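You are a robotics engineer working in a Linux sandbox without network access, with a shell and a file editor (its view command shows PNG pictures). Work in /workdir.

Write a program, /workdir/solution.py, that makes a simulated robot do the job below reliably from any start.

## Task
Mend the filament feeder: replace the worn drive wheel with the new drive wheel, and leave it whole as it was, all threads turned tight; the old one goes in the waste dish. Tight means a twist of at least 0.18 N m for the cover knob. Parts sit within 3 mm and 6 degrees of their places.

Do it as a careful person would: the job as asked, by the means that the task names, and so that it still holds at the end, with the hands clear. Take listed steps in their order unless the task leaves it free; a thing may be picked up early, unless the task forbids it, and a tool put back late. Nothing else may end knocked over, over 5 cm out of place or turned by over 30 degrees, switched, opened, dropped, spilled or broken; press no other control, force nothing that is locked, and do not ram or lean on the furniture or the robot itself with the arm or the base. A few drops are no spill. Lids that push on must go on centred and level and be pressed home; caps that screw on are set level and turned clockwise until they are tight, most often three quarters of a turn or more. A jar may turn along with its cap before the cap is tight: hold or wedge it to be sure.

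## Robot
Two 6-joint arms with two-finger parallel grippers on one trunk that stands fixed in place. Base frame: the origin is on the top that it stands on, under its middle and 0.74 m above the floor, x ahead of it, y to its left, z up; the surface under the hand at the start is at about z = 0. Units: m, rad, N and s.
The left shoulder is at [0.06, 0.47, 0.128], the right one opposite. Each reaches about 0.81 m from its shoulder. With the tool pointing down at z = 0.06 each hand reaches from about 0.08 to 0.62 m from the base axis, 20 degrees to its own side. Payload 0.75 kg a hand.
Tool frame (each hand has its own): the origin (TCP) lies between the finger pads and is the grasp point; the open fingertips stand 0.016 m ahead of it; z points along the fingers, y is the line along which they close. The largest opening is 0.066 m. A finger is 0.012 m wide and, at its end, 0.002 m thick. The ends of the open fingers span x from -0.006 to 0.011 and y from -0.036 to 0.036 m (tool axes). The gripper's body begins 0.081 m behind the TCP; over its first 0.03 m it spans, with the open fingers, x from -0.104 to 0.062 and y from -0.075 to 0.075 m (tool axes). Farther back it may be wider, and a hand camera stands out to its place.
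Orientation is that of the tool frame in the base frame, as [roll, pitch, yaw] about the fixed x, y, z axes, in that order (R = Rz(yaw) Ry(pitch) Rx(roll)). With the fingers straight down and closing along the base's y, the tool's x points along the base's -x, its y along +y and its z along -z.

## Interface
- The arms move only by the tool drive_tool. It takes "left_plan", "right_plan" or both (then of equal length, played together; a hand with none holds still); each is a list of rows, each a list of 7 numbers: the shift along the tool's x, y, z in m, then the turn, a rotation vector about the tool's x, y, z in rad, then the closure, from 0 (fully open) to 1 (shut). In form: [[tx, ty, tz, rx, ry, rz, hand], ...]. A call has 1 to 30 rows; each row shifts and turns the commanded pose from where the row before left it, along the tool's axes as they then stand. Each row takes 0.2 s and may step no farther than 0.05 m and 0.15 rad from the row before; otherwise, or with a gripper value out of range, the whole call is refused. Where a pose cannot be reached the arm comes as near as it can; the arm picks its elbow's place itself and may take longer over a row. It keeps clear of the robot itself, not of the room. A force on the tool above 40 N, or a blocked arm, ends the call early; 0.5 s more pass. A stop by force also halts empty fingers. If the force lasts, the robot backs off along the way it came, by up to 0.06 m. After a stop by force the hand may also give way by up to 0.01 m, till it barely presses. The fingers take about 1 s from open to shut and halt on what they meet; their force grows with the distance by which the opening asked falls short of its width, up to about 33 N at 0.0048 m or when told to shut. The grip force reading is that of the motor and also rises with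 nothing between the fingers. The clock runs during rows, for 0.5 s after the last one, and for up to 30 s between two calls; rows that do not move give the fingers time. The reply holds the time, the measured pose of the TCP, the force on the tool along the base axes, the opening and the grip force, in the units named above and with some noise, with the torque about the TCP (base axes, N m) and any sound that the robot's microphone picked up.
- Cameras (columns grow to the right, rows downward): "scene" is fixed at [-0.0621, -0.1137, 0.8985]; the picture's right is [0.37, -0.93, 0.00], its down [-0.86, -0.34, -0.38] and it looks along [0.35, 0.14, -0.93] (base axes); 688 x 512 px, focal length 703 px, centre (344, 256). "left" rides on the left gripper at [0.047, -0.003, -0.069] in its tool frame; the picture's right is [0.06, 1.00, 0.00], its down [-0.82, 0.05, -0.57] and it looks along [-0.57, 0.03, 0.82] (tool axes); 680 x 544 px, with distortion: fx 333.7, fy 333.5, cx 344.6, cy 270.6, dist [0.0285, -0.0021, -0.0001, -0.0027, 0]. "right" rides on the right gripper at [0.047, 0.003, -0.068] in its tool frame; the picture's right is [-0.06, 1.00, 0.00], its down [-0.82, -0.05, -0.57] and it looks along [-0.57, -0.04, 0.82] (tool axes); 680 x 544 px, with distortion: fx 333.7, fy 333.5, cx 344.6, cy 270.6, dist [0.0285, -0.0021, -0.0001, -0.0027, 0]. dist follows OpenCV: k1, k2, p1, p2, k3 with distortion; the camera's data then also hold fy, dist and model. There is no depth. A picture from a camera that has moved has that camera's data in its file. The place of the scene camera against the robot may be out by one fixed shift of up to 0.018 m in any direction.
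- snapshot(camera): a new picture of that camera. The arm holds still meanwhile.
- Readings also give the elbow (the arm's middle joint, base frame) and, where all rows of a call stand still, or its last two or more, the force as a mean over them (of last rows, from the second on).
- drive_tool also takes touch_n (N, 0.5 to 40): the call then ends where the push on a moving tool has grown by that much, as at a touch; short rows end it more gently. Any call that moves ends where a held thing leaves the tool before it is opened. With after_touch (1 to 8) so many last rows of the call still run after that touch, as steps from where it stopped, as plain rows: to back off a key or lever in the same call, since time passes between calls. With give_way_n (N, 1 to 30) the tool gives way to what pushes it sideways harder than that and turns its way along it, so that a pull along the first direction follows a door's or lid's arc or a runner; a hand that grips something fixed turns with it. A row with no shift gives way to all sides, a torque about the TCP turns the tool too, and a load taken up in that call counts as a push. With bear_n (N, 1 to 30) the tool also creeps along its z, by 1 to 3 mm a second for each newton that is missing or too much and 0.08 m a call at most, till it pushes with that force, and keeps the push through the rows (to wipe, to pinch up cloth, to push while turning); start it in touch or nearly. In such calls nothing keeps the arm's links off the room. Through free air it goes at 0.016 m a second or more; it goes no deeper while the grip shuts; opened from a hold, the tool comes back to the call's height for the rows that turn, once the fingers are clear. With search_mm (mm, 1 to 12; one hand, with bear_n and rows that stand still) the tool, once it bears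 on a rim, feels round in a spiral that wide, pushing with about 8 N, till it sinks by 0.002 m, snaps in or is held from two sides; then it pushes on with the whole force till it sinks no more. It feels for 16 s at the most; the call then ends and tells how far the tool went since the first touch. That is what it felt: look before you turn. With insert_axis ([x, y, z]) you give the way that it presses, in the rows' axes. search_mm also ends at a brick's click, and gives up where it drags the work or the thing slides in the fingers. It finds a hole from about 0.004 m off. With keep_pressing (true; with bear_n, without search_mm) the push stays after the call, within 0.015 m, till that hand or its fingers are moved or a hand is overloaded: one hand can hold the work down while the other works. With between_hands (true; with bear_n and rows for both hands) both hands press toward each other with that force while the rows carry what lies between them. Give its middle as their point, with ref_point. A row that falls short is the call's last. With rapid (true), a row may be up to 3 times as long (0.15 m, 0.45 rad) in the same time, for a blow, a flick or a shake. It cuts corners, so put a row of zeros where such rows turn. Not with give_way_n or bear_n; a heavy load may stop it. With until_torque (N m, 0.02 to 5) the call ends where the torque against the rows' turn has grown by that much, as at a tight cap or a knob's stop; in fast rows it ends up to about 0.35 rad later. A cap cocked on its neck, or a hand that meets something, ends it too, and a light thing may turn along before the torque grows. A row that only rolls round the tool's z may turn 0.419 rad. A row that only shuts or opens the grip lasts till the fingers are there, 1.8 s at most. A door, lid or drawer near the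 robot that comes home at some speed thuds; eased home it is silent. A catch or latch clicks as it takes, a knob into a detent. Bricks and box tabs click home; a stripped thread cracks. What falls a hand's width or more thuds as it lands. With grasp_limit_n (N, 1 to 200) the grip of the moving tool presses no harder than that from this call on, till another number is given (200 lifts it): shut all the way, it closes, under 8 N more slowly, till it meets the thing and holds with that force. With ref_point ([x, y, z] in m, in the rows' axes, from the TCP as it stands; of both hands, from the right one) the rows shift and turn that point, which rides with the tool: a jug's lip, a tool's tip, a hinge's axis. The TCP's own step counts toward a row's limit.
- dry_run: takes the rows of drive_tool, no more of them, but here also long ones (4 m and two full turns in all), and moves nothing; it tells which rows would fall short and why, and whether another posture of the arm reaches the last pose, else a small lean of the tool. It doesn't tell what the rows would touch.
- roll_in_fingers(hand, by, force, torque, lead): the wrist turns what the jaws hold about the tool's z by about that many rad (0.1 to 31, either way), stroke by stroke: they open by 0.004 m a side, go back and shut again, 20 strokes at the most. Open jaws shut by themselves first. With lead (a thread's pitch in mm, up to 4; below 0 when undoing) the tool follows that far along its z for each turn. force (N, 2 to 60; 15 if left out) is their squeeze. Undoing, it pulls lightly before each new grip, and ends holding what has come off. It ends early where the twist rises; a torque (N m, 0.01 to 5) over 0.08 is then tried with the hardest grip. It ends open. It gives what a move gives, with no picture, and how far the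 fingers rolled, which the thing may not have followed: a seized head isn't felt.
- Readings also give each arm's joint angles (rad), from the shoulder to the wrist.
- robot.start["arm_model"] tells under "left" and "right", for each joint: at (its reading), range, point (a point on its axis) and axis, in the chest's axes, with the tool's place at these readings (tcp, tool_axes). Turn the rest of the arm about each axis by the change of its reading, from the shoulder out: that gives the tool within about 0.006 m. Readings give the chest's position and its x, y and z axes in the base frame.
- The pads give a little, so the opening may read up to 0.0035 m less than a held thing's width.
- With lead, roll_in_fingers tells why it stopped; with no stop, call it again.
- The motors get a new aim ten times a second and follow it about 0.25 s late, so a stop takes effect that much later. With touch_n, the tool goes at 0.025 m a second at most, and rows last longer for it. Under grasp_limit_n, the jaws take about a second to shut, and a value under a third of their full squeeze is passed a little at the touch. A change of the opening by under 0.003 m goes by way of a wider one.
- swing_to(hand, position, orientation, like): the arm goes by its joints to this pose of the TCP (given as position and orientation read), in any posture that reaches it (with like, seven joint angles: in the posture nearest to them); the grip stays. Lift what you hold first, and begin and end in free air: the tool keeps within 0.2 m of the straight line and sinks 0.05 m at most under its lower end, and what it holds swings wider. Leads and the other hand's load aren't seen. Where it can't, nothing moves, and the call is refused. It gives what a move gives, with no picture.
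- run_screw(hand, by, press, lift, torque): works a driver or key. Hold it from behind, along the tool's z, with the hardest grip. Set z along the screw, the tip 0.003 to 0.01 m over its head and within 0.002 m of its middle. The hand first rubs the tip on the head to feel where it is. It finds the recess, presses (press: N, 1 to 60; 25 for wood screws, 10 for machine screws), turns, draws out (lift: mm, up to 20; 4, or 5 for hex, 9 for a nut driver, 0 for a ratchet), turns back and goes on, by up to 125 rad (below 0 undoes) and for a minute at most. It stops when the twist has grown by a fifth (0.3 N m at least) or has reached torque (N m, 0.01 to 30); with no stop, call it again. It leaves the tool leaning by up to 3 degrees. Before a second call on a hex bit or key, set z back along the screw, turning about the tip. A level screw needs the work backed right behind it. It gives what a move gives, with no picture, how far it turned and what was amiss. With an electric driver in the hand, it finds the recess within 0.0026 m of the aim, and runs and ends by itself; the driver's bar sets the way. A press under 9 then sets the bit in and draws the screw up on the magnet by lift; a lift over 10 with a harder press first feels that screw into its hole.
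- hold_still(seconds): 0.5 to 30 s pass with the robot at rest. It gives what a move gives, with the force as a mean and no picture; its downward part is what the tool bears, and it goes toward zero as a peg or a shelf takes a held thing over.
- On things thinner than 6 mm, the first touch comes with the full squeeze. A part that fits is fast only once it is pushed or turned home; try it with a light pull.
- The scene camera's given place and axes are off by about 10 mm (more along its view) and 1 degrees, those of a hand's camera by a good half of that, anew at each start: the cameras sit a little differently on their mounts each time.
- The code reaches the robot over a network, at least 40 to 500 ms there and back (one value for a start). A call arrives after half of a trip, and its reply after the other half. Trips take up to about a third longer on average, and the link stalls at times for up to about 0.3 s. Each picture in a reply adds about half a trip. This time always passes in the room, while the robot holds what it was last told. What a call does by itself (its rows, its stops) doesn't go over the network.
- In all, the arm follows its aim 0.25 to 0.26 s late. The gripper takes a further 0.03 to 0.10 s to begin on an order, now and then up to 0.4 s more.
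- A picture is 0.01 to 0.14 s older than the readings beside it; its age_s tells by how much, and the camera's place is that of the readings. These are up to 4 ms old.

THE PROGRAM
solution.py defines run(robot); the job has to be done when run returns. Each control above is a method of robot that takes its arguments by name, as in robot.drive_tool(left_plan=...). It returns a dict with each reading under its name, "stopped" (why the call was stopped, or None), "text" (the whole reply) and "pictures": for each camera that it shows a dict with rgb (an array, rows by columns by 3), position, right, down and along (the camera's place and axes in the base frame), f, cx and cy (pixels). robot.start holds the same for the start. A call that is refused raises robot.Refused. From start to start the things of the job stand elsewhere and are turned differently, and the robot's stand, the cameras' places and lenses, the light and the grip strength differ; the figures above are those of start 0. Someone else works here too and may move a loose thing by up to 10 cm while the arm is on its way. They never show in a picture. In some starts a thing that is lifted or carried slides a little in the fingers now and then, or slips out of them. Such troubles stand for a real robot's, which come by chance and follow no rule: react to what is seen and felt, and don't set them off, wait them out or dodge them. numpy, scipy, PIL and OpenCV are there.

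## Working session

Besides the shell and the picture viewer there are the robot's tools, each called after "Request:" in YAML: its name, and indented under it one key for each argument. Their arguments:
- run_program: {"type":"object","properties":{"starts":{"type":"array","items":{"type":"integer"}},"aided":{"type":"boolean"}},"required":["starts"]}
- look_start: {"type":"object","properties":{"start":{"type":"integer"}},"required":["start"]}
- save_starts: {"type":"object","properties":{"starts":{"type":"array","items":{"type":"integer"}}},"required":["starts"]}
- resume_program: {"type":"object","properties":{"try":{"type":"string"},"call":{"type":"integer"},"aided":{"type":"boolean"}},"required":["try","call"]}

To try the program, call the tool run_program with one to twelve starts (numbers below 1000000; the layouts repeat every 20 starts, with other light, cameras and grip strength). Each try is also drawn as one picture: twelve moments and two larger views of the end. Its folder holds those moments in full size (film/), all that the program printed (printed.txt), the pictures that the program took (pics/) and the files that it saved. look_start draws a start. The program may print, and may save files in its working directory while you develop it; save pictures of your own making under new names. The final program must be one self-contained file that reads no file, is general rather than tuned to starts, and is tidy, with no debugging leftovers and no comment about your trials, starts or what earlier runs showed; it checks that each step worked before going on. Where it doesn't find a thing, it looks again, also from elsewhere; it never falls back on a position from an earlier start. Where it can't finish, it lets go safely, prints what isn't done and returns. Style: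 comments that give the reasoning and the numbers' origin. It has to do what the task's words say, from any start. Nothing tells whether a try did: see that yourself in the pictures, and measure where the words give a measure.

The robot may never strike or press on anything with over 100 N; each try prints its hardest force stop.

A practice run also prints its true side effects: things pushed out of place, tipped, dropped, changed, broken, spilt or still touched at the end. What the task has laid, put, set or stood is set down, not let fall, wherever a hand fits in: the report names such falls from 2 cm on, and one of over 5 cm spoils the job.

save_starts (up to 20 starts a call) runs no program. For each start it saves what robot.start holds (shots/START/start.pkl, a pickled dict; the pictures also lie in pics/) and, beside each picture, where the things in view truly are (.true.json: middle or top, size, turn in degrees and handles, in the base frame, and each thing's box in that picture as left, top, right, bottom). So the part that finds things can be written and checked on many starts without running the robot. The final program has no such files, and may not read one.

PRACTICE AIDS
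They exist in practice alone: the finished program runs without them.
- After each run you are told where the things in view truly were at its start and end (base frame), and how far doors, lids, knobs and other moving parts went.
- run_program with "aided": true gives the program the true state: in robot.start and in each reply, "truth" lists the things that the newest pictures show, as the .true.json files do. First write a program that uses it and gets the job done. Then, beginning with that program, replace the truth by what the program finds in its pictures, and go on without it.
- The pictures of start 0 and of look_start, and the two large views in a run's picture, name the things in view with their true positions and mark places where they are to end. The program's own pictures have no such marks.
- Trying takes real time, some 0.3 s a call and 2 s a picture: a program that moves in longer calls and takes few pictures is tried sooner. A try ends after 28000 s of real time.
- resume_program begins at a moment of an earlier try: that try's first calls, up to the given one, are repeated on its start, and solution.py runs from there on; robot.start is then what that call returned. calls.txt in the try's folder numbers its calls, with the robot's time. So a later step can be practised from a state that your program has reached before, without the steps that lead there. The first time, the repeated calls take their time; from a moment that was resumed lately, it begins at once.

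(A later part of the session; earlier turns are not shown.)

Request:
run_program:
  starts: [619,648,677,657,639,688,691,698,683,687,690,692]
  aided: true

```text
start 619: the program ran to its end; ended at 759 s after 526 calls; force stops 0; side effects: none; picture: runs/048_start619/film.png
truly, at the start (base frame, m): filament feeder middle [0.367, -0.028, 0.05], turned 122.0 degrees; new drive wheel middle [0.289, 0.228, 0.014], turned -78.0 degrees; feeder cover middle [0.368, -0.028, 0.082], turned 122.0 degrees; cover knob middle [0.385, -0.017, 0.092], turned 122.0 degrees; worn drive wheel middle [0.367, -0.028, 0.068], turned 122.0 degrees; waste top [0.3, -0.206, 0.004], turned 82.0 degrees; waste dish middle [0.3, -0.206, 0.011], turned 82.0 degrees; spares dish middle [0.3, 0.188, 0.007], turned 64.0 degrees
truly, at the end (base frame, m): filament feeder middle [0.367, -0.026, 0.05], turned 128.0 degrees; new drive wheel middle [0.367, -0.026, 0.068], turned 171.0 degrees; feeder cover middle [0.369, -0.025, 0.082], turned 128.0 degrees; cover knob middle [0.384, -0.014, 0.092], turned 48.0 degrees; worn drive wheel middle [0.304, -0.203, 0.012], turned 88.0 degrees; waste top [0.3, -0.206, 0.004], turned 82.0 degrees; waste dish middle [0.3, -0.206, 0.011], turned 82.0 degrees; green wiping cloth middle [0.394, -0.732, 0.023], its own corners [[0.433, -0.837, 0.002], [0.429, -0.749, 0.001], [0.329, -0.653, 0.001], [0.422, -0.778, 0.024]], 18% lying open; spares dish middle [0.3, 0.188, 0.007], turned 64.0 degrees
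[526] Done.

start 648: the program ran to its end; ended at 1076 s after 571 calls; force stops 0; side effects: none; picture: runs/048_start648/film.png
truly, at the start (base frame, m): filament feeder middle [0.145, 0.0, 0.05], turned -55.0 degrees; new drive wheel middle [0.079, -0.213, 0.008], turned -143.0 degrees; feeder cover middle [0.144, 0.0, 0.082], turned -55.0 degrees; cover knob middle [0.128, -0.012, 0.092], turned -55.0 degrees; waste top [0.141, 0.213, 0.004], turned -89.0 degrees; waste dish middle [0.141, 0.213, 0.011], turned -89.0 degrees; spares dish middle [0.212, -0.3, 0.007], turned -83.0 degrees
truly, at the end (base frame, m): filament feeder middle [0.143, 0.0, 0.05], turned -55.0 degrees; new drive wheel middle [0.143, 0.0, 0.068], turned 170.0 degrees; feeder cover middle [0.142, -0.001, 0.082], turned -55.0 degrees; cover knob middle [0.126, -0.012, 0.092], turned -150.0 degrees; worn drive wheel middle [0.143, 0.204, 0.012], turned -88.0 degrees; waste top [0.142, 0.206, 0.004], turned -89.0 degrees; spares dish middle [0.212, -0.3, 0.007], turned -83.0 degrees; cloth tray middle [0.388, 0.675, 0.013], turned -90.0 degrees; waste dish middle [0.142, 0.206, 0.011], turned -89.0 degrees
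[571] Done.

start 677: the program ran to its end; ended at 842 s after 501 calls; force stops 0; side effects: none; picture: runs/048_start677/film.png
truly, at the start (base frame, m): filament feeder middle [0.136, -0.071, 0.05], turned 72.0 degrees; new drive wheel middle [0.137, 0.093, 0.008], turned 44.0 degrees; feeder cover middle [0.137, -0.072, 0.082], turned 72.0 degrees; cover knob middle [0.155, -0.078, 0.092], turned 72.0 degrees; worn drive wheel middle [0.136, -0.071, 0.068], turned 72.0 degrees; waste top [0.258, -0.227, 0.004], turned 103.0 degrees; spares dish middle [0.259, 0.185, 0.007], turned 118.0 degrees; waste dish middle [0.258, -0.227, 0.011], turned 103.0 degrees
truly, at the end (base frame, m): filament feeder middle [0.143, -0.073, 0.05], turned 73.0 degrees; new drive wheel middle [0.144, -0.073, 0.068], turned -91.0 degrees; feeder cover middle [0.145, -0.073, 0.082], turned 73.0 degrees; cover knob middle [0.163, -0.078, 0.092], turned -155.0 degrees; worn drive wheel middle [0.257, -0.222, 0.012], turned 99.0 degrees; waste top [0.258, -0.227, 0.004], turned 103.0 degrees; waste dish middle [0.258, -0.227, 0.011], turned 103.0 degrees; spares dish middle [0.259, 0.185, 0.007], turned 118.0 degrees
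[501] Done.

start 657: the program ran to its end; ended at 870 s after 502 calls; force stops 0; side effects: none; picture: runs/048_start657/film.png
truly, at the start (base frame, m): filament feeder middle [0.136, -0.071, 0.05], turned 72.0 degrees; new drive wheel middle [0.137, 0.093, 0.008], turned 44.0 degrees; feeder cover middle [0.137, -0.072, 0.082], turned 72.0 degrees; cover knob middle [0.155, -0.078, 0.092], turned 72.0 degrees; worn drive wheel middle [0.136, -0.071, 0.068], turned 72.0 degrees; waste top [0.258, -0.227, 0.004], turned 103.0 degrees; spares dish middle [0.259, 0.185, 0.007], turned 118.0 degrees; waste dish middle [0.258, -0.227, 0.011], turned 103.0 degrees; green wiping cloth middle [0.294, -0.782, 0.023], its own corners [[0.333, -0.887, 0.002], [0.329, -0.799, 0.001], [0.229, -0.703, 0.001], [0.321, -0.828, 0.024]], 18% lying open
truly, at the end (base frame, m): filament feeder middle [0.141, -0.071, 0.05], turned 74.0 degrees; new drive wheel middle [0.141, -0.071, 0.068], turned -128.0 degrees; feeder cover middle [0.142, -0.071, 0.082], turned 74.0 degrees; cover knob middle [0.16, -0.077, 0.092], turned 50.0 degrees; worn drive wheel middle [0.257, -0.223, 0.012], turned 103.0 degrees; waste top [0.259, -0.225, 0.004], turned 103.0 degrees; waste dish middle [0.259, -0.225, 0.011], turned 103.0 degrees; spares dish middle [0.259, 0.185, 0.007], turned 118.0 degrees; green wiping cloth middle [0.294, -0.782, 0.023], its own corners [[0.333, -0.887, 0.002], [0.329, -0.799, 0.001], [0.229, -0.703, 0.001], [0.321, -0.828, 0.024]], 18% lying open; cloth tray middle [0.012, -0.775, 0.013], turned 90.0 degrees
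[226] Trouble: the new wheel is not where it was.
[502] Done.

start 639: the program ran to its end; ended at 838 s after 538 calls; force stops 0; side effects: none; picture: runs/048_start639/film.png
truly, at the start (base frame, m): filament feeder middle [0.367, -0.028, 0.05], turned 122.0 degrees; new drive wheel middle [0.289, 0.228, 0.014], turned -78.0 degrees; feeder cover middle [0.368, -0.028, 0.082], turned 122.0 degrees; cover knob middle [0.385, -0.017, 0.092], turned 122.0 degrees; worn drive wheel middle [0.367, -0.028, 0.068], turned 122.0 degrees; waste top [0.3, -0.206, 0.004], turned 82.0 degrees; waste dish middle [0.3, -0.206, 0.011], turned 82.0 degrees; spares dish middle [0.3, 0.188, 0.007], turned 64.0 degrees
truly, at the end (base frame, m): filament feeder middle [0.367, -0.029, 0.05], turned 122.0 degrees; new drive wheel middle [0.368, -0.029, 0.068], turned 165.0 degrees; feeder cover middle [0.368, -0.028, 0.082], turned 122.0 degrees; cover knob middle [0.385, -0.018, 0.092], turned 60.0 degrees; worn drive wheel middle [0.303, -0.204, 0.012], turned 99.0 degrees; waste top [0.301, -0.205, 0.004], turned 82.0 degrees; waste dish middle [0.301, -0.205, 0.011], turned 82.0 degrees; green wiping cloth middle [0.394, -0.732, 0.023], its own corners [[0.433, -0.837, 0.002], [0.429, -0.749, 0.001], [0.329, -0.653, 0.001], [0.422, -0.778, 0.024]], 18% lying open; spares dish middle [0.3, 0.188, 0.007], turned 64.0 degrees
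[135] Trouble: the fingers missed the knob.
[538] Done.

start 688: the program ran to its end; ended at 888 s after 571 calls; force stops 0; side effects: none; picture: runs/048_start688/film.png
truly, at the start (base frame, m): filament feeder middle [0.145, 0.0, 0.05], turned -54.0 degrees; new drive wheel middle [0.079, -0.213, 0.008], turned -143.0 degrees; feeder cover middle [0.144, 0.0, 0.082], turned -54.0 degrees; cover knob middle [0.128, -0.012, 0.092], turned -54.0 degrees; worn drive wheel middle [0.145, 0.0, 0.068], turned -54.0 degrees; waste top [0.141, 0.213, 0.004], turned -89.0 degrees; spares dish middle [0.212, -0.3, 0.007], turned -83.0 degrees; waste dish middle [0.141, 0.213, 0.011], turned -89.0 degrees
truly, at the end (base frame, m): filament feeder middle [0.144, 0.0, 0.05], turned -55.0 degrees; new drive wheel middle [0.145, 0.001, 0.068], turned 169.0 degrees; feeder cover middle [0.144, -0.001, 0.082], turned -55.0 degrees; cover knob middle [0.128, -0.011, 0.092], turned -59.0 degrees; worn drive wheel middle [0.144, 0.209, 0.012], turned -87.0 degrees; waste top [0.141, 0.212, 0.004], turned -89.0 degrees; spares dish middle [0.212, -0.3, 0.007], turned -83.0 degrees; waste dish middle [0.141, 0.212, 0.011], turned -89.0 degrees
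[571] Done.

start 691: the program ran to its end; ended at 782 s after 537 calls; force stops 0; side effects: none; picture: runs/048_start691/film.png
truly, at the start (base frame, m): filament feeder middle [0.326, 0.031, 0.05], turned -50.0 degrees; new drive wheel middle [0.29, -0.163, 0.008], turned 20.0 degrees; feeder cover middle [0.325, 0.03, 0.082], turned -50.0 degrees; cover knob middle [0.31, 0.017, 0.092], turned -50.0 degrees; worn drive wheel middle [0.326, 0.031, 0.068], turned -50.0 degrees; waste top [0.13, 0.172, 0.004], turned -78.0 degrees; spares dish middle [0.174, -0.294, 0.007], turned -112.0 degrees; waste dish middle [0.13, 0.172, 0.011], turned -78.0 degrees
truly, at the end (base frame, m): filament feeder middle [0.321, 0.029, 0.05], turned -53.0 degrees; new drive wheel middle [0.322, 0.029, 0.068], turned 41.0 degrees; feeder cover middle [0.321, 0.028, 0.082], turned -52.0 degrees; cover knob middle [0.305, 0.017, 0.092], turned 53.0 degrees; worn drive wheel middle [0.133, 0.167, 0.012], turned 102.0 degrees; waste top [0.13, 0.17, 0.004], turned -78.0 degrees; spares dish middle [0.174, -0.294, 0.007], turned -112.0 degrees; cloth tray middle [0.388, 0.675, 0.013], turned -90.0 degrees; waste dish middle [0.13, 0.17, 0.011], turned -78.0 degrees
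[263] Trouble: the new wheel is not where it was.
[537] Done.

start 698: the program ran to its end; ended at 669 s after 447 calls; force stops 0; side effects: none; picture: runs/048_start698/film.png
truly, at the start (base frame, m): filament feeder middle [0.308, -0.013, 0.05], turned 108.0 degrees; new drive wheel middle [0.28, 0.18, 0.014], turned 58.0 degrees; feeder cover middle [0.309, -0.012, 0.082], turned 108.0 degrees; cover knob middle [0.328, -0.007, 0.092], turned 108.0 degrees; worn drive wheel middle [0.308, -0.013, 0.068], turned 108.0 degrees; waste top [0.261, -0.168, 0.004], turned 88.0 degrees; waste dish middle [0.261, -0.168, 0.011], turned 88.0 degrees; spares dish middle [0.298, 0.14, 0.007], turned 102.0 degrees
truly, at the end (base frame, m): filament feeder middle [0.31, -0.013, 0.05], turned 109.0 degrees; new drive wheel middle [0.31, -0.013, 0.068], turned -22.0 degrees; feeder cover middle [0.311, -0.012, 0.082], turned 109.0 degrees; cover knob middle [0.33, -0.006, 0.092], turned 27.0 degrees; worn drive wheel middle [0.265, -0.166, 0.012], turned 88.0 degrees; waste top [0.263, -0.164, 0.004], turned 88.0 degrees; waste dish middle [0.263, -0.164, 0.011], turned 88.0 degrees; spares dish middle [0.298, 0.14, 0.007], turned 102.0 degrees
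[138] Trouble: the knob is not where it was.
[447] Done.

start 683: the program ran to its end; ended at 811 s after 447 calls; force stops 0; side effects: none; picture: runs/048_start683/film.png
truly, at the start (base frame, m): filament feeder middle [0.167, -0.008, 0.05], turned 99.0 degrees; new drive wheel middle [0.274, 0.238, 0.008], turned -49.0 degrees; feeder cover middle [0.168, -0.008, 0.082], turned 99.0 degrees; cover knob middle [0.188, -0.005, 0.092], turned 99.0 degrees; worn drive wheel middle [0.167, -0.008, 0.068], turned 99.0 degrees; waste top [0.155, -0.229, 0.004], turned 75.0 degrees; spares dish middle [0.145, 0.211, 0.007], turned 107.0 degrees; waste dish middle [0.155, -0.229, 0.011], turned 75.0 degrees
truly, at the end (base frame, m): filament feeder middle [0.17, -0.009, 0.05], turned 97.0 degrees; new drive wheel middle [0.17, -0.009, 0.068], turned 6.0 degrees; feeder cover middle [0.171, -0.008, 0.082], turned 97.0 degrees; cover knob middle [0.19, -0.006, 0.092], turned 49.0 degrees; worn drive wheel middle [0.162, -0.226, 0.012], turned 75.0 degrees; waste top [0.155, -0.228, 0.004], turned 75.0 degrees; waste dish middle [0.155, -0.228, 0.011], turned 75.0 degrees; spares dish middle [0.145, 0.211, 0.007], turned 107.0 degrees
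[447] Done.

start 687: the program ran to its end; ended at 791 s after 475 calls; force stops 0; side effects: none; picture: runs/048_start687/film.png
truly, at the start (base frame, m): filament feeder middle [0.214, -0.014, 0.05], turned 118.0 degrees; new drive wheel middle [0.226, 0.235, 0.008], turned -170.0 degrees; feeder cover middle [0.215, -0.014, 0.082], turned 118.0 degrees; cover knob middle [0.232, -0.005, 0.092], turned 118.0 degrees; waste top [0.228, -0.291, 0.004], turned 96.0 degrees; spares dish middle [0.303, 0.139, 0.007], turned 83.0 degrees; waste dish middle [0.228, -0.291, 0.011], turned 96.0 degrees
truly, at the end (base frame, m): filament feeder middle [0.216, -0.014, 0.05], turned 119.0 degrees; new drive wheel middle [0.216, -0.014, 0.068], turned 99.0 degrees; feeder cover middle [0.216, -0.013, 0.082], turned 120.0 degrees; cover knob middle [0.234, -0.004, 0.092], turned 69.0 degrees; worn drive wheel middle [0.229, -0.287, 0.012], turned 93.0 degrees; waste top [0.228, -0.292, 0.004], turned 96.0 degrees; waste dish middle [0.228, -0.292, 0.011], turned 96.0 degrees; spares dish middle [0.303, 0.139, 0.007], turned 83.0 degrees
[270] Trouble: the right arm stopped: stopped in row 7 (right hand): the held thing left the tool; the commanded pose is now the measured one.
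[285] Trouble: the right arm stopped: stopped in row 7 (right hand): the held thing left the tool; the commanded pose is now the measured one.
[475] Done.

start 690: the program ran to its end; ended at 880 s after 479 calls; force stops 0; side effects: none; picture: runs/048_start690/film.png
truly, at the start (base frame, m): filament feeder middle [0.233, -0.06, 0.05], turned 49.0 degrees; new drive wheel middle [0.254, 0.157, 0.014], turned -22.0 degrees; feeder cover middle [0.233, -0.061, 0.082], turned 49.0 degrees; cover knob middle [0.248, -0.074, 0.092], turned 49.0 degrees; worn drive wheel middle [0.233, -0.06, 0.068], turned 49.0 degrees; waste top [0.252, -0.237, 0.004], turned 82.0 degrees; spares dish middle [0.226, 0.142, 0.007], turned 106.0 degrees; waste dish middle [0.252, -0.237, 0.011], turned 82.0 degrees
truly, at the end (base frame, m): filament feeder middle [0.241, -0.061, 0.05], turned 51.0 degrees; new drive wheel middle [0.241, -0.061, 0.068], turned 101.0 degrees; feeder cover middle [0.242, -0.061, 0.082], turned 51.0 degrees; cover knob middle [0.257, -0.074, 0.092], turned 3.0 degrees; worn drive wheel middle [0.252, -0.235, 0.012], turned -82.0 degrees; waste top [0.254, -0.235, 0.004], turned 82.0 degrees; waste dish middle [0.254, -0.235, 0.011], turned 82.0 degrees; spares dish middle [0.226, 0.142, 0.007], turned 106.0 degrees
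[479] Done.

start 692: the program ran to its end; ended at 811 s after 471 calls; force stops 0; side effects: none; picture: runs/048_start692/film.png
truly, at the start (base frame, m): filament feeder middle [0.228, -0.024, 0.05], turned 139.0 degrees; new drive wheel middle [0.219, 0.183, 0.008], turned 71.0 degrees; feeder cover middle [0.228, -0.023, 0.082], turned 139.0 degrees; cover knob middle [0.241, -0.008, 0.092], turned 139.0 degrees; worn drive wheel middle [0.228, -0.024, 0.068], turned 139.0 degrees; waste top [0.302, -0.221, 0.004], turned 101.0 degrees; spares dish middle [0.309, 0.177, 0.007], turned 77.0 degrees; waste dish middle [0.302, -0.221, 0.011], turned 101.0 degrees
truly, at the end (base frame, m): filament feeder middle [0.228, -0.023, 0.05], turned 139.0 degrees; new drive wheel middle [0.228, -0.023, 0.068], turned -50.0 degrees; feeder cover middle [0.229, -0.022, 0.082], turned 139.0 degrees; cover knob middle [0.242, -0.008, 0.092], turned -115.0 degrees; worn drive wheel middle [0.306, -0.222, 0.012], turned 103.0 degrees; waste top [0.302, -0.221, 0.004], turned 101.0 degrees; waste dish middle [0.302, -0.221, 0.011], turned 101.0 degrees; spares dish middle [0.309, 0.177, 0.007], turned 77.0 degrees
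[471] Done.
```

```bash
cd /workdir && ls && cat final.py && wc -l src/*.py
```

```text
__pycache__
an1.py
an2.py
an3.py
an4.py
an5.py
an6.py
an7.py
an8.py
an9.py
build.sh
cal.py
cal2.py
cal3.py
cal4.py
cl.py
crop.py
dbg.py
drop_test.py
dv.py
e1.py
e2.py
e3.py
e4.py
e5.py
e6.py
e7.py
ed.py
ev.py
fd.py
fd2.py
fd3.py
final.py
fing.py
flips.py
ins.py
jr.py
kin.py
kp.py
kp2.py
kp3.py
kp4.py
lib0.py
mc1.py
mkstates.py
mock.py
my
off1.py
off2.py
off3.py
off4.py
off5.py
off6.py
off7.py
old
pics
plot.py
pv.py
runs
s1.py
s2.py
s3.py
shots
solution.py
src
start0
stress.py
t1.py
t10.py
t2.py
t3.py
t4.py
t5.py
t6.py
t7.py
t8.py
t9.py
test_ins.py
tk.py
tm.py
tq.py
tr.py
tv.py
vis.py
"""builds the finished solution.py: no dev prints, no logger"""
import re,ast
src=open('src/head.py').read()+''.join(open('src/'+f).read() for f in('a_base.py','b_arm.py','c_things.py','d_job.py'))
out=[l for l in src.split('\n') if not re.match(r'\s*print\(f?" ',l)]
txt='\n'.join(out)
ast.parse(txt)
open('solution.py','w').write(txt)
for i,l in enumerate(out,1):
    if len(l)>120: print('long',i,len(l))
    if 'print' in l: print(i,l.strip())
print(len(out),'lines')
  389 src/a_base.py
  313 src/b_arm.py
  131 src/c_things.py
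  907 src/d_job.py
   10 src/head.py
   67 src/z_dev.py
 1817 total
```

```bash
cd /workdir && cat src/head.py src/a_base.py
```

```text
"""Replace the worn drive wheel of a filament feeder.

The knob is unscrewed, the cover lifted off, the worn wheel put into the waste dish, the new one
slipped onto the shaft, and cover and knob go back on. One arm works at a time.

The arms' readings are out by more than the parts' play, so every approach is guided by the hand
camera: edge models of the feeder and of the held part are fitted to the same picture. The program
keeps track of where each part is and chooses the next step from that, so a part that has been
moved or has slipped out of the fingers is looked for and taken up again.
"""
from contextlib import suppress
from copy import copy
from functools import cache, cached_property
from itertools import product

import cv2
import numpy as np
from scipy.spatial import ConvexHull
from scipy.spatial.transform import Rotation

inv, norm = np.linalg.inv, np.linalg.norm


class Trouble(Exception):
    """A step could not be done."""


# ------------------------------------------------------------------ frames

def frame(rotation=None, position=(0, 0, 0)):
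    T = np.eye(4)
    T[:3, 3] = position
    if rotation is not None:
        T[:3, :3] = rotation
    return T


def shift(x=0.0, y=0.0, z=0.0):
    return frame(None, (x, y, z))


def turn(rotvec):
    return Rotation.from_rotvec(rotvec).as_matrix()


def rotvec(R):
    return Rotation.from_matrix(R).as_rotvec()


def yaw_turn(angle):
    return turn([0, 0, angle])


def twist(x):
    return frame(turn(x[3:]), x[:3])


def apply(T, points):
    return np.asarray(points, float) @ T[:3, :3].T + T[:3, 3]


def wrap(angle):
    return (angle + np.pi) % (2 * np.pi) - np.pi


def standing(position, yaw=0.0):
    return frame(yaw_turn(yaw), position)


def yaw_of(T):
    return np.arctan2(T[1, 0], T[0, 0])


def upright(T, height):
    """The standing pose that agrees with T at this height over its foot."""
    return standing(apply(T, (0, 0, height)) - (0, 0, height), yaw_of(T))


def hanging(position, heading):
    """Tool pose with the fingers straight down and the camera looking toward `heading`."""
    return frame(yaw_turn(heading) @ np.diag([-1.0, 1.0, -1.0]), position)


def heading_of(T):
    return np.arctan2(-T[0, 1], T[1, 1])


def tilt_of(T):
    """The angle between a frame's z axis and the plumb line."""
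    return np.arccos(min(1.0, abs(T[2, 2])))


def dip_of(T):
    """The angle between a frame's z axis and straight down."""
    return np.arccos(np.clip(-T[2, 2], -1, 1))


def tipped(T, R, pivot):
    """A pose, turned by R about a point."""
    return frame(R, pivot - R @ pivot) @ T


def turned(T, angles):
    return [T @ standing((0, 0, 0), angle) for angle in angles]


# ------------------------------------------------------------------ shapes

def line(a, b, step=0.0012, vague=0.0):
    """Rows of points along a straight edge: place, tangent, and by how much light may shift the edge."""
    a, b = np.array(a, float), np.array(b, float)
    n = max(1, round(norm(b - a) / step))
    points = a + ((np.arange(n) + 0.5) / n)[:, None] * (b - a)
    return np.c_[points, np.tile([*(b - a) / norm(b - a), vague], (n, 1))]


class Mark:
    """A closed line on a surface, given by its corners in millimetres."""

    def __init__(self, corners, vague=0.0):
        self.corners = np.asarray(corners) / 1000
        self.edges = np.vstack([line(a, b, vague=vague / 1000)
                                for a, b in zip(self.corners, np.roll(self.corners, 1, 0))])

    def shows(self, eye):
        return self.edges

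    def hides(self, points, eye):
        return np.zeros(len(points), bool)

    def gap_to(self, points):
        return np.inf


class Solid:
    """A convex body, given by its corners in millimetres.

    One that isn't `drawn` only hides things; one without `rims` shows only its rounded sides.
    """

    def __init__(self, *corners, vague=0.0, drawn=True, rims=True):
        self.corners = np.vstack(corners) / 1000
        hull = ConvexHull(self.corners)
        self.planes = np.unique(hull.equations.round(7), axis=0)
        edges, faces = [], []
        for i, (triangle, neighbours) in enumerate(zip(hull.simplices, hull.neighbors)):
            for k, j in enumerate(neighbours):
                if i < j and hull.equations[i, :3] @ hull.equations[j, :3] < 0.9999:
                    edges.append(line(*self.corners[np.delete(triangle, k)], vague=vague / 1000))
                    faces += [hull.equations[[i, j], :3]] * len(edges[-1])
        self.edges, self.faces = np.vstack(edges), np.array(faces)
        self.sharp = (self.faces[:, 0] * self.faces[:, 1]).sum(1) < 0.6
        self.drawn = drawn & (rims | ~self.sharp)

    def shows(self, eye):
        """Its outline, and the sharp edges that face the eye."""
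        facing = np.einsum("nkj,nj->nk", self.faces, eye - self.edges[:, :3]) > 0
        return self.edges[self.drawn & ((facing[:, 0] != facing[:, 1]) | (facing[:, 0] & self.sharp))]

    def hides(self, points, eye):
        """Which points have this body, less a skin of 0.1 mm, between them and the eye."""
        out = points @ self.planes[:, :3].T + self.planes[:, 3] + 0.0001
        gain = self.planes[:, :3] @ eye + self.planes[:, 3] + 0.0001 - out
        cross = -out / np.where(gain == 0, 1e-12, gain)
        return np.where(gain < 0, cross, 0).max(1).clip(0) < np.where(gain >= 0, cross, 1).min(1)

    def gap_to(self, points):
        """How far the nearest of these points lies outside, at the least."""
        return (points @ self.planes[:, :3].T + self.planes[:, 3]).max(-1).min()


def seen_edges(shape, T):
    """The edges of a shape (a list of solids and marks) that a camera sees, T being its pose there."""
    eye = inv(T)[:3, 3]
    edges = np.vstack([piece.shows(eye) for piece in shape])
    return edges[~np.any([piece.hides(edges[:, :3], eye) for piece in shape], axis=0)]


def corners_of(shape):
    return np.vstack([piece.corners for piece in shape])


def ring(x, y, z, radius, n=None):
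    """The corners of a level polygon; with n left out, enough of them to pass for a circle."""
    n = n or int(10 + 2.5 * radius)
    a = np.arange(n) / n * 2 * np.pi
    return np.c_[x + radius * np.cos(a), y + radius * np.sin(a), np.full(n, z)]


def block(xs, ys, zs, **options):
    return Solid([(x, y, z) for x in xs for y in ys for z in zs], **options)


def cylinder(x, y, zs, radius, **options):
    return Solid(*[ring(x, y, z, radius) for z in zs], **options)


# ------------------------------------------------------------------ pictures

SEARCH_BLUR = 2.0   # pixels
# Hues in degrees, once the table is taken for grey; they keep within 15 degrees in any light.
RED, YELLOW, GREEN, TEAL, ANY = 0, 42, 125, 182, None


class View:
    """One picture with its lens model; `pose` is the camera's pose in the base frame."""

    def __init__(self, picture):
        self.img = cv2.GaussianBlur(picture["rgb"].astype(np.float32), (0, 0), 0.8)
        self.focal = np.array([picture["f"], picture.get("fy", picture["f"])], float)
        self.centre = np.array([picture["cx"], picture["cy"]], float)
        self.dist = np.array(picture.get("dist", np.zeros(5)), float)
        axes = np.array([picture["right"], picture["down"], picture["along"]], float).T
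        self.pose = frame(Rotation.from_matrix(axes).as_matrix(), picture["position"])
        self.clear = np.zeros(self.img.shape[:2], np.uint8)     # 1 where nothing is in the way
        self.clear[4:-4, 4:-4] = 1

    @cached_property
    def slopes(self):
        """How clearly the colour changes at each pixel, from 0 to 1, in each of six directions."""
        smooth = cv2.GaussianBlur(self.img, (0, 0), SEARCH_BLUR)
        gx, gy = (cv2.Sobel(smooth, -1, *d, scale=1 / 8) for d in ((1, 0), (0, 1)))
        slopes = np.array([norm(np.cos(a) * gx + np.sin(a) * gy, axis=2) for a in np.arange(6) * np.pi / 6])
        return slopes / (slopes + 4)

    def pixel(self, P):
        """Pixels of points given in the camera's frame."""
        depth = np.maximum(P[..., 2], 0.005)
        x, y = P[..., 0] / depth, P[..., 1] / depth
        k1, k2, p1, p2, k3 = self.dist
        r = np.minimum(x * x + y * y, 4)
        g = 1 + r * (k1 + r * (k2 + r * k3))
        bent = [x * g + 2 * p1 * x * y + p2 * (r + 2 * x * x),
                y * g + p1 * (r + 2 * y * y) + 2 * p2 * x * y]
        return np.stack(bent, -1) * self.focal + self.centre

    def on_level(self, pixels, z):
        """Where these pixels' rays meet the height z."""
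        K = np.array([[self.focal[0], 0, self.centre[0]], [0, self.focal[1], self.centre[1]], [0, 0, 1]])
        flat = cv2.undistortPoints(np.asarray(pixels, float).reshape(-1, 1, 2), K, self.dist).reshape(-1, 2)
        rays = np.c_[flat, np.ones(len(flat))] @ self.pose[:3, :3].T
        return self.pose[:3, 3] + rays * ((z - self.pose[2, 3]) / rays[:, 2])[:, None]

    @cached_property
    def tints(self):
        """Hue, saturation and brightness of each pixel against the table, the palest large surface."""
        top = self.img.max(2)
        pale = top - self.img.min(2) < 0.25 * top
        table = np.median(self.img[pale & (top >= np.median(top[pale]))], axis=0)
        return cv2.split(cv2.cvtColor(self.img / table, cv2.COLOR_RGB2HSV))

    def coloured(self, hue):
        hues, saturation, brightness = self.tints
        tolerance, least = {RED: (11, 0.42), YELLOW: (18, 0.35)}.get(hue, (24, 0.2))
        return (np.abs((hues - hue + 180) % 360 - 180) < tolerance) & (saturation > least) & (brightness > 0.15)

    def silhouette(self, points, margin=0):
        """The pixels within the convex hull of these points, or up to `margin` pixels outside it."""
        hull = cv2.convexHull(self.pixel(apply(inv(self.pose), points)).round().astype(np.int32))
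        inside = cv2.fillConvexPoly(np.zeros_like(self.clear), hull, 1)
        return cv2.dilate(inside, np.ones((2 * margin + 1,) * 2)) > 0

    def block_out(self, points):
        self.clear[self.silhouette(points, 4)] = 0

    def without(self, shape, T, z):
        """This picture less the edges of a shape at the pose T, and less its pieces that reach above z."""
        view, lines, seen = copy(self), np.zeros_like(self.clear), inv(self.pose) @ T
        lines[self.index(self.pixel(apply(seen, seen_edges(shape, seen)[:, :3])))] = 1
        view.clear = self.clear * (cv2.dilate(lines, np.ones((7, 7))) == 0)
        for corners in (apply(T, piece.corners) for piece in shape):
            if corners[:, 2].max() > z:
                view.block_out(corners)
        return view

    def share_of(self, hue, points):
        """How much of what is in sight within the hull of these points has this hue, glare aside."""
        glare = (self.tints[2] > 1) & ~self.coloured(hue)
        inside = self.silhouette(points) & (self.clear > 0) & ~glare
        return self.coloured(hue)[inside].sum() / max(1, inside.sum())

    def index(self, pixels):
        columns, rows = np.moveaxis(pixels.round().astype(int), -1, 0)
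        return rows.clip(0, self.clear.shape[0] - 1), columns.clip(0, self.clear.shape[1] - 1)


def sample(img, pixels):
    return cv2.remap(img, pixels[..., 0].astype(np.float32), pixels[..., 1].astype(np.float32),
                     cv2.INTER_CUBIC, borderMode=cv2.BORDER_REPLICATE)


def edge_pixels(view, T, edges):
    """Pixels of edge points, with the edge's direction and normal in the picture."""
    P = apply(T, edges[:, :3])
    at = view.pixel(P)
    along = view.pixel(P + 1e-4 * edges[:, 3:6] @ T[:3, :3].T) - at
    along /= norm(along, axis=1)[:, None] + 1e-12
    return at, along, np.c_[along[:, 1], -along[:, 0]]


def seek_edges(view, T, edges, reach):
    """For each model point, the nearest clear step in colour within `reach` pixels across the edge."""
    at, along, across = edge_pixels(view, T, edges)
    steps = np.arange(-reach - 1, reach + 1.01, 0.5)
    probes = at[:, None] + steps[None, :, None] * across[:, None]
    profile = sum(sample(view.img, probes + k * along[:, None]) for k in (-1, 0, 1)) / 3
    slope = norm(profile[:, 2:] - profile[:, :-2], axis=2) * view.clear[view.index(probes[:, 1:-1])]
    before, here, after, steps = slope[:, :-2], slope[:, 1:-1], slope[:, 2:], steps[2:-2]
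    peaks = here * ((here >= before) & (here > after) & (before * after > 0))
    # Strength counts only up to a point, so that a glaring edge doesn't draw its faint neighbour to it.
    best = np.arange(len(at)), (peaks / (peaks + 15) * np.exp(-0.5 * (steps / reach) ** 2)).argmax(1)
    vertex = 0.5 * (before[best] - after[best]) / (before[best] - 2 * here[best] + after[best] - 1e-9)
    offset = steps[best[1]] + 0.5 * np.clip(vertex, -1, 1)
    return at + offset[:, None] * across, across, peaks[best]


def fit_edges(view, guess, model, reaches, spread, least=0.5):
    """Refine a guess of a thing's pose in the camera's frame till its edges lie on the picture's.

    model(T) gives the edges in sight; `spread` holds the three shifts and three turns by which
    the guess may be off. Returns the pose and the share of the edges that were found in place.
    A few edges fit anywhere, so the share shrinks where less than the part `least` of them shows.
    """
    T, x, prior = guess, np.zeros(6), 1 / np.array(spread) ** 2
    for reach in reaches:
        edges = model(T)
        shown = view.clear[view.index(view.pixel(apply(T, edges[:, :3])))] > 0
        edges = edges[shown]
        if len(edges) < 30:
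            return T, 0.0
        found, across, strength = seek_edges(view, T, edges, reach)
        seen = strength > 5     # grey levels a pixel; the grain stays below this
        blur = np.hypot(0.5, edges[:, 6] * view.focal[0] / apply(T, edges[:, :3])[:, 2])

        def misfit(x):
            return ((view.pixel(apply(guess @ twist(x), edges[:, :3])) - found) * across).sum(1)

        for k in range(4):
            r = misfit(x)
            J = np.array([(misfit(x + 1e-6 * e) - r) / 1e-6 for e in np.eye(6)]).T
            # Neighbouring points err alike, so ten of them count for one.
            weight = seen / (10 * blur ** 2) / (1 + (r / np.maximum(1.3 * blur, reach / (2 + k))) ** 2) ** 2
            x = x - np.linalg.solve(J.T @ (J * weight[:, None]) + np.diag(prior),
                                    J.T @ (weight * r) + prior * x)
        T = guess @ twist(x)
    return T, np.average(seen & (np.abs(misfit(x)) < 2 * blur), weights=1 / blur) * min(1, shown.mean() / least)


def match(view, guesses, shape, span, spread, least=0.5):
    """Fit a shape that lies up to `span` aside of one of these poses.

    A grid of poses is scored by the picture's slopes across the shape's edges, and the best few
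    are refined. Returns the pose and the share of the edges that were found in place.
    """
    eye, slopes, scored = inv(view.pose), np.where(view.clear, view.slopes, 0.3), []
    for T in eye @ np.array(guesses):
        # Grid steps of two blur widths in the picture leave no edge farther than one from a grid pose.
        middle = apply(T, corners_of(shape)).mean(0)
        step = 2 * SEARCH_BLUR * max(0.05, middle[2], 0.6 * norm(middle)) / view.focal[0]
        side = np.arange(-np.ceil(span / step), np.ceil(span / step) + 1) * step
        offsets = np.stack(np.meshgrid(side, side, [0.0]), -1).reshape(-1, 3) @ eye[:3, :3].T
        edges = seen_edges(shape, T)
        edges = edges[::len(edges) // 300 + 1]
        across = edge_pixels(view, T, edges)[2]
        way = np.round(np.arctan2(across[:, 1], across[:, 0]) / np.pi * 6).astype(int) % 6
        points = apply(T, edges[:, :3])
        score = np.concatenate([slopes[(way, *view.index(view.pixel(points + chunk[:, None])))].mean(1)
                                for chunk in np.array_split(offsets, len(offsets) // 500 + 1)])
        scored += [(score[k], shift(*offsets[k]) @ T) for k in np.argsort(score)[-2:]]
    best = [T for _, T in sorted(scored, key=lambda pair: -pair[0])]
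    starts = ((best[0], (14, 10, 7, 4, 3, 2)), (best[0], (6, 4, 3, 2)), (best[1], (6, 4, 3, 2)),
              (eye @ guesses[0], (4, 3, 2, 2)))
    T, share = best_of(fit_edges(view, T, lambda T: seen_edges(shape, T), reaches, spread, least)
                       for T, reaches in starts)
    return view.pose @ T, share


def best_of(fits):
    return max(fits, key=lambda fit: fit[1], default=(None, 0.0))


def patches(view, hue, z, hidden=False):
    """The patches of one hue, laid out at the height z: (pose, length, width) of each."""
    if hue is ANY:      # no hue to go by: whatever is lighter or darker than what lies round it
        brightness, reach = view.tints[2], int(0.06 * view.focal[0] / (view.pose[2, 3] - z)) | 1
        around = cv2.medianBlur(np.clip(100 * brightness, 1, 255).astype(np.uint8), min(reach, 201)) / 100
        mask = (brightness < 0.78 * around) | (brightness > 1.3 * around)
    else:
        mask = view.coloured(hue)
    mask = cv2.morphologyEx(np.where(hidden, 0, mask * view.clear), cv2.MORPH_OPEN, np.ones((2, 2)))
    mask = cv2.morphologyEx(mask, cv2.MORPH_CLOSE, np.ones((3, 3)))
    found = []
    for outline in cv2.findContours(mask, cv2.RETR_EXTERNAL, cv2.CHAIN_APPROX_SIMPLE)[0]:
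        if cv2.contourArea(outline) >= 12:
            flat = view.on_level(cv2.convexHull(outline), z)[:, :2]
            middle, (length, width), angle = cv2.minAreaRect(flat.astype(np.float32))
            yaw = np.radians(angle) + (np.pi / 2 if width > length else 0)
            found.append((standing((*middle, 0), yaw), max(length, width), min(length, width)))
    return found
```

```bash
cd /workdir && cat src/b_arm.py
```

```text
# ------------------------------------------------------------------ the hands

OPENING = 0.066             # widest opening
TIP = 0.016                 # the fingertips stand this far ahead of the TCP
WRIST = 2.85                # the roll joint ends at 3.05 rad
JOINTS = [0, 1, 3, 4, 5, 6]  # the third of the seven joint readings is a dummy
# By how much (rad) each joint trails its command through friction; measured with small steps.
DEAD_BAND = np.array([0.0025, 0.019, 0.006, 0.002, 0.003, 0.0025])
# Steps (rad) below which a joint is left alone. The wrist's joints move in jerks of 0.006 rad,
# over a millimetre at the fingertips, so fine work lets the hand lean rather than use them.
LEAST_STEP = np.array([0.0005, 0.003, 0.001, 0.006, 0.006, 0.006])
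LEAST_FINE_STEP = np.array([0.0005, 0.003, 0.001, 0.025, 0.025, 0.008])


def finger_edges():
    """Outline of the open fingers' ends in the tool's frame, measured in hand pictures."""
    edges = []
    for side in (-1, 1):
        near, far = np.array([0.00855, side * 0.033, TIP]), np.array([-0.0016, side * 0.033, TIP])
        back = near + [0, side * 0.00125, 0]
        outer, inner = np.array([0.244, side * 0.2885, -1]), np.array([-0.177, 0, -1])
        for a, b, step in ((back + 0.013 * outer, back + 0.002 * outer, 0.0007),
                           (0.85 * near + 0.15 * far, 0.15 * near + 0.85 * far, 0.0006),
                           (far + 0.003 * inner, far + 0.022 * inner, 0.0012)):
            edges.append(line(a, b, step) if side < 0 else line(b, a, step))
    return np.vstack(edges)


def finger_corners(width, side):
    """The corners of a wedge that holds one finger, in the tool's frame."""
    return np.array([(x, side * (width / 2 + y), TIP - back)
                     for back, xs, thick in ((0, (-0.0018, 0.0087), 0.0015), (0.07, (-0.015, 0.027), 0.024))
                     for x in xs for y in (0, thick)])


class Arm:
    """One arm. Its poses are true ones: the readings, corrected by what the camera has shown."""

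    def __init__(self, robot, side):
        self.robot, self.side = robot, side
        model = robot.start["arm_model"][side]
        chest = np.array(robot.start["chest position"])
        self.home = np.array(model["at"])[JOINTS]
        self.pivots = np.array(model["point"])[JOINTS] + chest
        self.axes = np.array(model["axis"])[JOINTS]
        self.axes /= norm(self.axes, axis=1)[:, None]
        self.home_tool = frame(Rotation.from_matrix(np.array(model["tool_axes"]).T).as_matrix(),
                               model["tcp"] + chest)
        self.shoulder, self.wrist = self.pivots[1], apply(inv(self.home_tool), self.pivots[4])
        self.sense = np.sign(self.axes[0, 2])   # the two arms count their upright joints opposite ways
        self.slack = np.zeros(6)      # command minus reading, joint by joint
        self.error = np.zeros(6)      # true minus read pose, in axes that swing with the arm
        self.closure = 0.0
        self.note(robot.start)
        self.stated_mount = inv(self.reading) @ View(robot.start["pictures"][side]).pose
        self.mount = self.stated_mount

    # ---- kinematics

    def forward(self, q):
        """Tool pose and Jacobian at these joint angles."""
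        T, axes, pivots = np.eye(4), [], []
        for axis, pivot, angle in zip(self.axes, self.pivots, q - self.home):
            axes.append(T[:3, :3] @ axis)
            pivots.append(apply(T, pivot))
            R = turn(axis * angle)
            T = T @ frame(R, pivot - R @ pivot)
        T = T @ self.home_tool
        return T, np.c_[np.cross(axes, T[:3, 3] - np.array(pivots)), axes].T

    @staticmethod
    def gap(T, goal):
        return np.r_[goal[:3, 3] - T[:3, 3], rotvec(goal[:3, :3] @ T[:3, :3].T)]

    def inverse(self, goal, q):
        for _ in range(30):
            T, J = self.forward(q)
            gap = self.gap(T, goal)
            if norm(gap) < 1e-6:
                return q
            step = np.linalg.solve(J.T @ J + 1e-6 * np.eye(6), J.T @ gap)
            q = q + step * min(1, 0.3 / norm(step))
        raise Trouble(f"a place is beyond the {self.side} arm's reach")

    def bearing(self, point):
        return np.arctan2(point[1] - self.shoulder[1], point[0] - self.shoulder[0])

    def wrist_at(self, T):
        """About where the wrist's roll joint stands at this pose."""
        return wrap(self.bearing(T[:3, 3]) - heading_of(T))

    def strain(self, T):
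        """How much a pose asks of the wrist; over 1 is too much.

        A lean adds to its roll, and one with the fingers pointing back at the shoulder bends it far.
        """
        outward = T[:3, 2] @ yaw_turn(self.bearing(T[:3, 3]))[:, 0]
        return (abs(self.wrist_at(T)) + tilt_of(T)) / WRIST + max(0, -outward) / 0.7

    def span(self, point):
        return norm(np.asarray(point)[:2] - self.shoulder[:2])

    def overreach(self, T):
        """By how much a pose is too far out. Upper arm and forearm span 0.597 m with the elbow still bent."""
        wrist = apply(self.corrected(T, -1), self.wrist) - self.shoulder
        return max(0.0, norm(wrist[:2]) - np.sqrt(0.597 ** 2 - wrist[2] ** 2))

    def within_reach(self, T, leeway=0.0):
        return shift(*yaw_turn(self.bearing(T[:3, 3])) @ [min(0, leeway - self.overreach(T)), 0, 0]) @ T

    def leant_out(self, T):
        """The fingertips get up to 3 cm farther out if the hand leans."""
        angle = min(0.15, self.overreach(T) / (norm(self.wrist) + TIP))
        return tipped(T, turn(yaw_turn(self.bearing(T[:3, 3])) @ [0, -angle, 0]), apply(T, (0, 0, TIP)))

    def corrected(self, T, sign):
        swing = yaw_turn(self.bearing(T[:3, 3]))
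        return frame(turn(sign * swing @ self.error[3:]) @ T[:3, :3], T[:3, 3] + sign * swing @ self.error[:3])

    @property
    def pose(self):
        return self.corrected(self.reading, 1)

    def level_by(self, T):
        """Learn the readings' error in height and lean from a thing that stands on the table.

        T is the pose of the thing's foot in the camera's frame.
        """
        up = (self.reading @ self.mount @ T)[:3, 2]
        self.error[3:] = np.cross(up, [0, 0, 1]) @ yaw_turn(self.bearing(self.reading[:3, 3]))
        self.error[2] -= (self.camera @ T)[2, 3]

    # ---- talking to the robot

    def note(self, reply):
        self.reply = reply
        R = Rotation.from_euler("xyz", reply[self.side + "_orientation"]).as_matrix()
        self.reading = frame(R, reply[self.side + "_position"])
        self.q = self.inverse(self.reading, np.array(reply[self.side + "_joint angles"])[JOINTS])
        self.width = reply[self.side + "_gripper_width"]
        self.upthrust, self.twist = reply[self.side + "_force"][2], reply[self.side + "_torque"][2]

    def call(self, control, **arguments):
        """Use one of the robot's controls; tell whether it ran to its end."""
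        try:
            self.note(control(**arguments))
        except self.robot.Refused as refusal:
            raise Trouble(f"a move was refused: {refusal}") from refusal
        return not self.reply["stopped"]

    def drive(self, rows, **options):
        return self.call(self.robot.drive_tool, **{self.side + "_plan": rows}, **options)

    def send(self, commands):
        """Command these joint angles in turn; rows are steps from the last commanded pose."""
        last, rows = self.forward(self.q + self.slack)[0], []
        for command in commands:
            T = self.forward(command)[0]
            step = inv(last) @ T
            x = np.r_[step[:3, 3], rotvec(step[:3, :3])]
            n = int(max(norm(x[:3]) / 0.045, norm(x[3:]) / 0.14)) + 1
            rows += [[*map(float, x / n), self.closure]] * n
            last = T
        rows.append([0.0] * 6 + [self.closure])
        for first in range(0, len(rows), 30):
            if not self.drive(rows[first:first + 30]):
                self.slack = np.zeros(6)
                raise Trouble(f"the {self.side} arm stopped: {self.reply['stopped']}")
        self.slack = commands[-1] - self.q

    def between(self, start, goal, step=0.025):
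        """Poses on the straight way, drawn in where a lean would put them out of reach.

        The wrist has no half turn to spare, so it may go the long way round.
        """
        yaw = np.diff([self.bearing(T[:3, 3]) - self.wrist_at(T) for T in (start, goal)])[0]
        way, lean = goal[:3, 3] - start[:3, 3], rotvec(yaw_turn(-yaw) @ goal[:3, :3] @ start[:3, :3].T)
        n = int(max(norm(way) / step, (abs(yaw) + norm(lean)) / 0.12)) + 1
        poses = [frame(yaw_turn(share * yaw) @ turn(share * lean) @ start[:3, :3], start[:3, 3] + share * way)
                 for share in np.arange(1, n + 1) / n]
        return [self.within_reach(T, max(self.overreach(start), self.overreach(goal))) for T in poses]

    def move(self, goal, step=0.025, least=LEAST_STEP, touching=False):
        """Go straight to a true pose, each joint being led by its dead band."""
        poses = [self.corrected(T, -1) for T in self.between(self.pose, self.leant_out(goal), step)]
        before, q, commands = self.q, self.q, []
        for T in poses:
            change = self.inverse(T, q) - q
            if len(poses) == 1:
                change = self.clean_step(change, least)
            lead = np.sign(change) * (np.abs(change) * len(poses) > 0.0005)
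            q = q + change
            commands.append(q + lead * DEAD_BAND)
        self.send(commands)
        # In free air a joint trails by its dead band at the most, and by just that if it slid.
        # Counting so makes the next command reach farther for a joint that fell short.
        if not touching:
            slid = lead * (self.q - before) > 0.004
            self.slack = np.where(slid, lead * DEAD_BAND, self.slack.clip(-DEAD_BAND, DEAD_BAND))

    def clean_step(self, change, least):
        """Let the other joints make up for steps too small to take, favouring the fingertips' sideways place."""
        T, J = self.forward(self.q)
        J[:3] += np.cross(J[3:].T, TIP * T[:3, 2]).T
        weighted = J / np.array([0.3, 0.3, 1, 10, 10, 10])[:, None]
        wanted, free = weighted @ change, np.ones(6, bool)
        while np.any(small := free & (np.abs(change) < least)):
            free[3 + np.flatnonzero(small[3:]) if small[3:].any() else small] = False    # the wrist's first
            change = np.zeros(6)
            if free.any():
                change[free] = np.linalg.lstsq(weighted[:, free], wanted, rcond=None)[0]
        return change

    def lower(self, depth, step=0.0025):
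        """Go straight down by up to `depth`, and tell whether something stopped the tool.

        Far out the arm is soft and a touch shows as a stall. Near the shoulder it is stiff and
        the force tells sooner: friction alone stays under 6 N in such steps.
        """
        top, down, sunk = self.pose, 0.0, 0.0
        while sunk < depth:
            down, before = max(down, sunk) + step, sunk
            self.move(shift(z=-down) @ top, least=LEAST_FINE_STEP, touching=True)
            sunk = top[2, 3] - self.pose[2, 3]
            if sunk - before < step / 2 and self.upthrust > 12 or sunk - before < step / 3 and down - sunk > 0.005:
                return True
        return False

    def press(self, share):
        """Push down with this share of some 15 N, for which the aim lies 8 mm and the dead bands lower.

        Far out the shoulder rises on the way down, so the joints are led by their levers, not by their steps.
        """
        step = self.inverse(shift(z=-0.008) @ self.reading, self.q) - self.q
        levers = self.forward(self.q)[1][2]
        self.send([self.q + share * (step - DEAD_BAND * np.sign(levers) * (np.abs(levers) > 0.1))])

    def bear(self, **options):
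        """Press down with 8 N for a few seconds, and tell how far the tool sank."""
        top = self.pose[2, 3]
        ran_out = self.drive([[0.0] * 6 + [self.closure]] * 10, bear_n=8, **options)
        self.slack = np.zeros(6)
        if ran_out:     # only a stop takes the push back; left in the command, it makes the hand jump on letting go
            position, orientation, like = (self.reply[f"{self.side}_{reading}"]
                                           for reading in ("position", "orientation", "joint angles"))
            self.call(self.robot.swing_to, hand=self.side, position=position, orientation=orientation, like=like)
        return top - self.pose[2, 3]

    def settle(self, goal):
        """Correct the pose by the readings, as far as the joints' stiction allows.

        The height comes last: far out, a step toward the shoulder may upset it by three times as much.
        """
        for _ in range(3):
            gap = self.gap(self.pose, goal)
            if norm(gap[:2]) > 0.0012 or norm(gap[3:]) > 0.04:
                self.move(goal)
        for _ in range(3):
            if abs(rise := goal[2, 3] - self.pose[2, 3]) > 0.0025:
                self.move(shift(z=rise) @ self.pose)

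    def grip(self, opening):
        """Set the fingers to this opening; 0 shuts them on whatever they meet."""
        self.closure = float(np.clip(1 - opening / OPENING, 0, 1))
        command = self.q + self.slack
        self.drive([[0.0] * 6 + [self.closure]] * 2)
        self.slack = command - self.q
        return self.width

    def release(self, opening):
        """Open, and stop pushing at the same time: else the hand would sink, or lift what it still holds."""
        self.closure = float(np.clip(1 - opening / OPENING, 0, 1))
        self.send([self.q])

    def roll(self, angle, pace=0.4, **options):
        """Turn the wrist alone; a positive angle is clockwise seen from above."""
        n = int(abs(angle) / pace) + 1
        command = self.q + self.slack
        rows = [[0.0] * 5 + [float(angle / n), self.closure]] * n + [[0.0] * 6 + [self.closure]]
        done = self.drive(rows, **options)
        self.slack = (command - self.q) * done
        self.slack[5] = 0
        return done

    def look(self):
        view = View(self.robot.snapshot(camera=self.side)["pictures"][self.side])
        view.pose = self.camera
        return view

    @property
    def camera(self):
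        return self.pose @ self.mount

    def find_mount(self):
        """The camera sits some millimetres off its stated place: measure it on the open fingers.

        Returns its pose in the tool's frame, and the share of the fingers' edges that were found.
        """
        view, edges = self.look(), finger_edges()
        shade = np.log(view.img.mean(2) + 8)
        T = inv(self.stated_mount)
        across = edge_pixels(view, T, edges)[2]
        side, depth = np.arange(-0.018, 0.0181, 0.001), np.arange(-0.022, 0.0221, 0.002)
        offsets = np.stack(np.meshgrid(side, side, depth), -1).reshape(-1, 3)
        best = []
        for chunk in np.array_split(offsets, 4):
            at = view.pixel(apply(T, edges[:, :3])[None] + chunk[:, None])
            best.append(np.clip(sample(shade, at + 4 * across) - sample(shade, at - 4 * across), -0.6, 0.6).mean(1))
        T = frame(None, offsets[np.concatenate(best).argmax()]) @ T
        T, share = fit_edges(view, T, lambda T: edges, (6, 4, 2), [0.02] * 3 + [0.003] * 3)
        return inv(T), share
```

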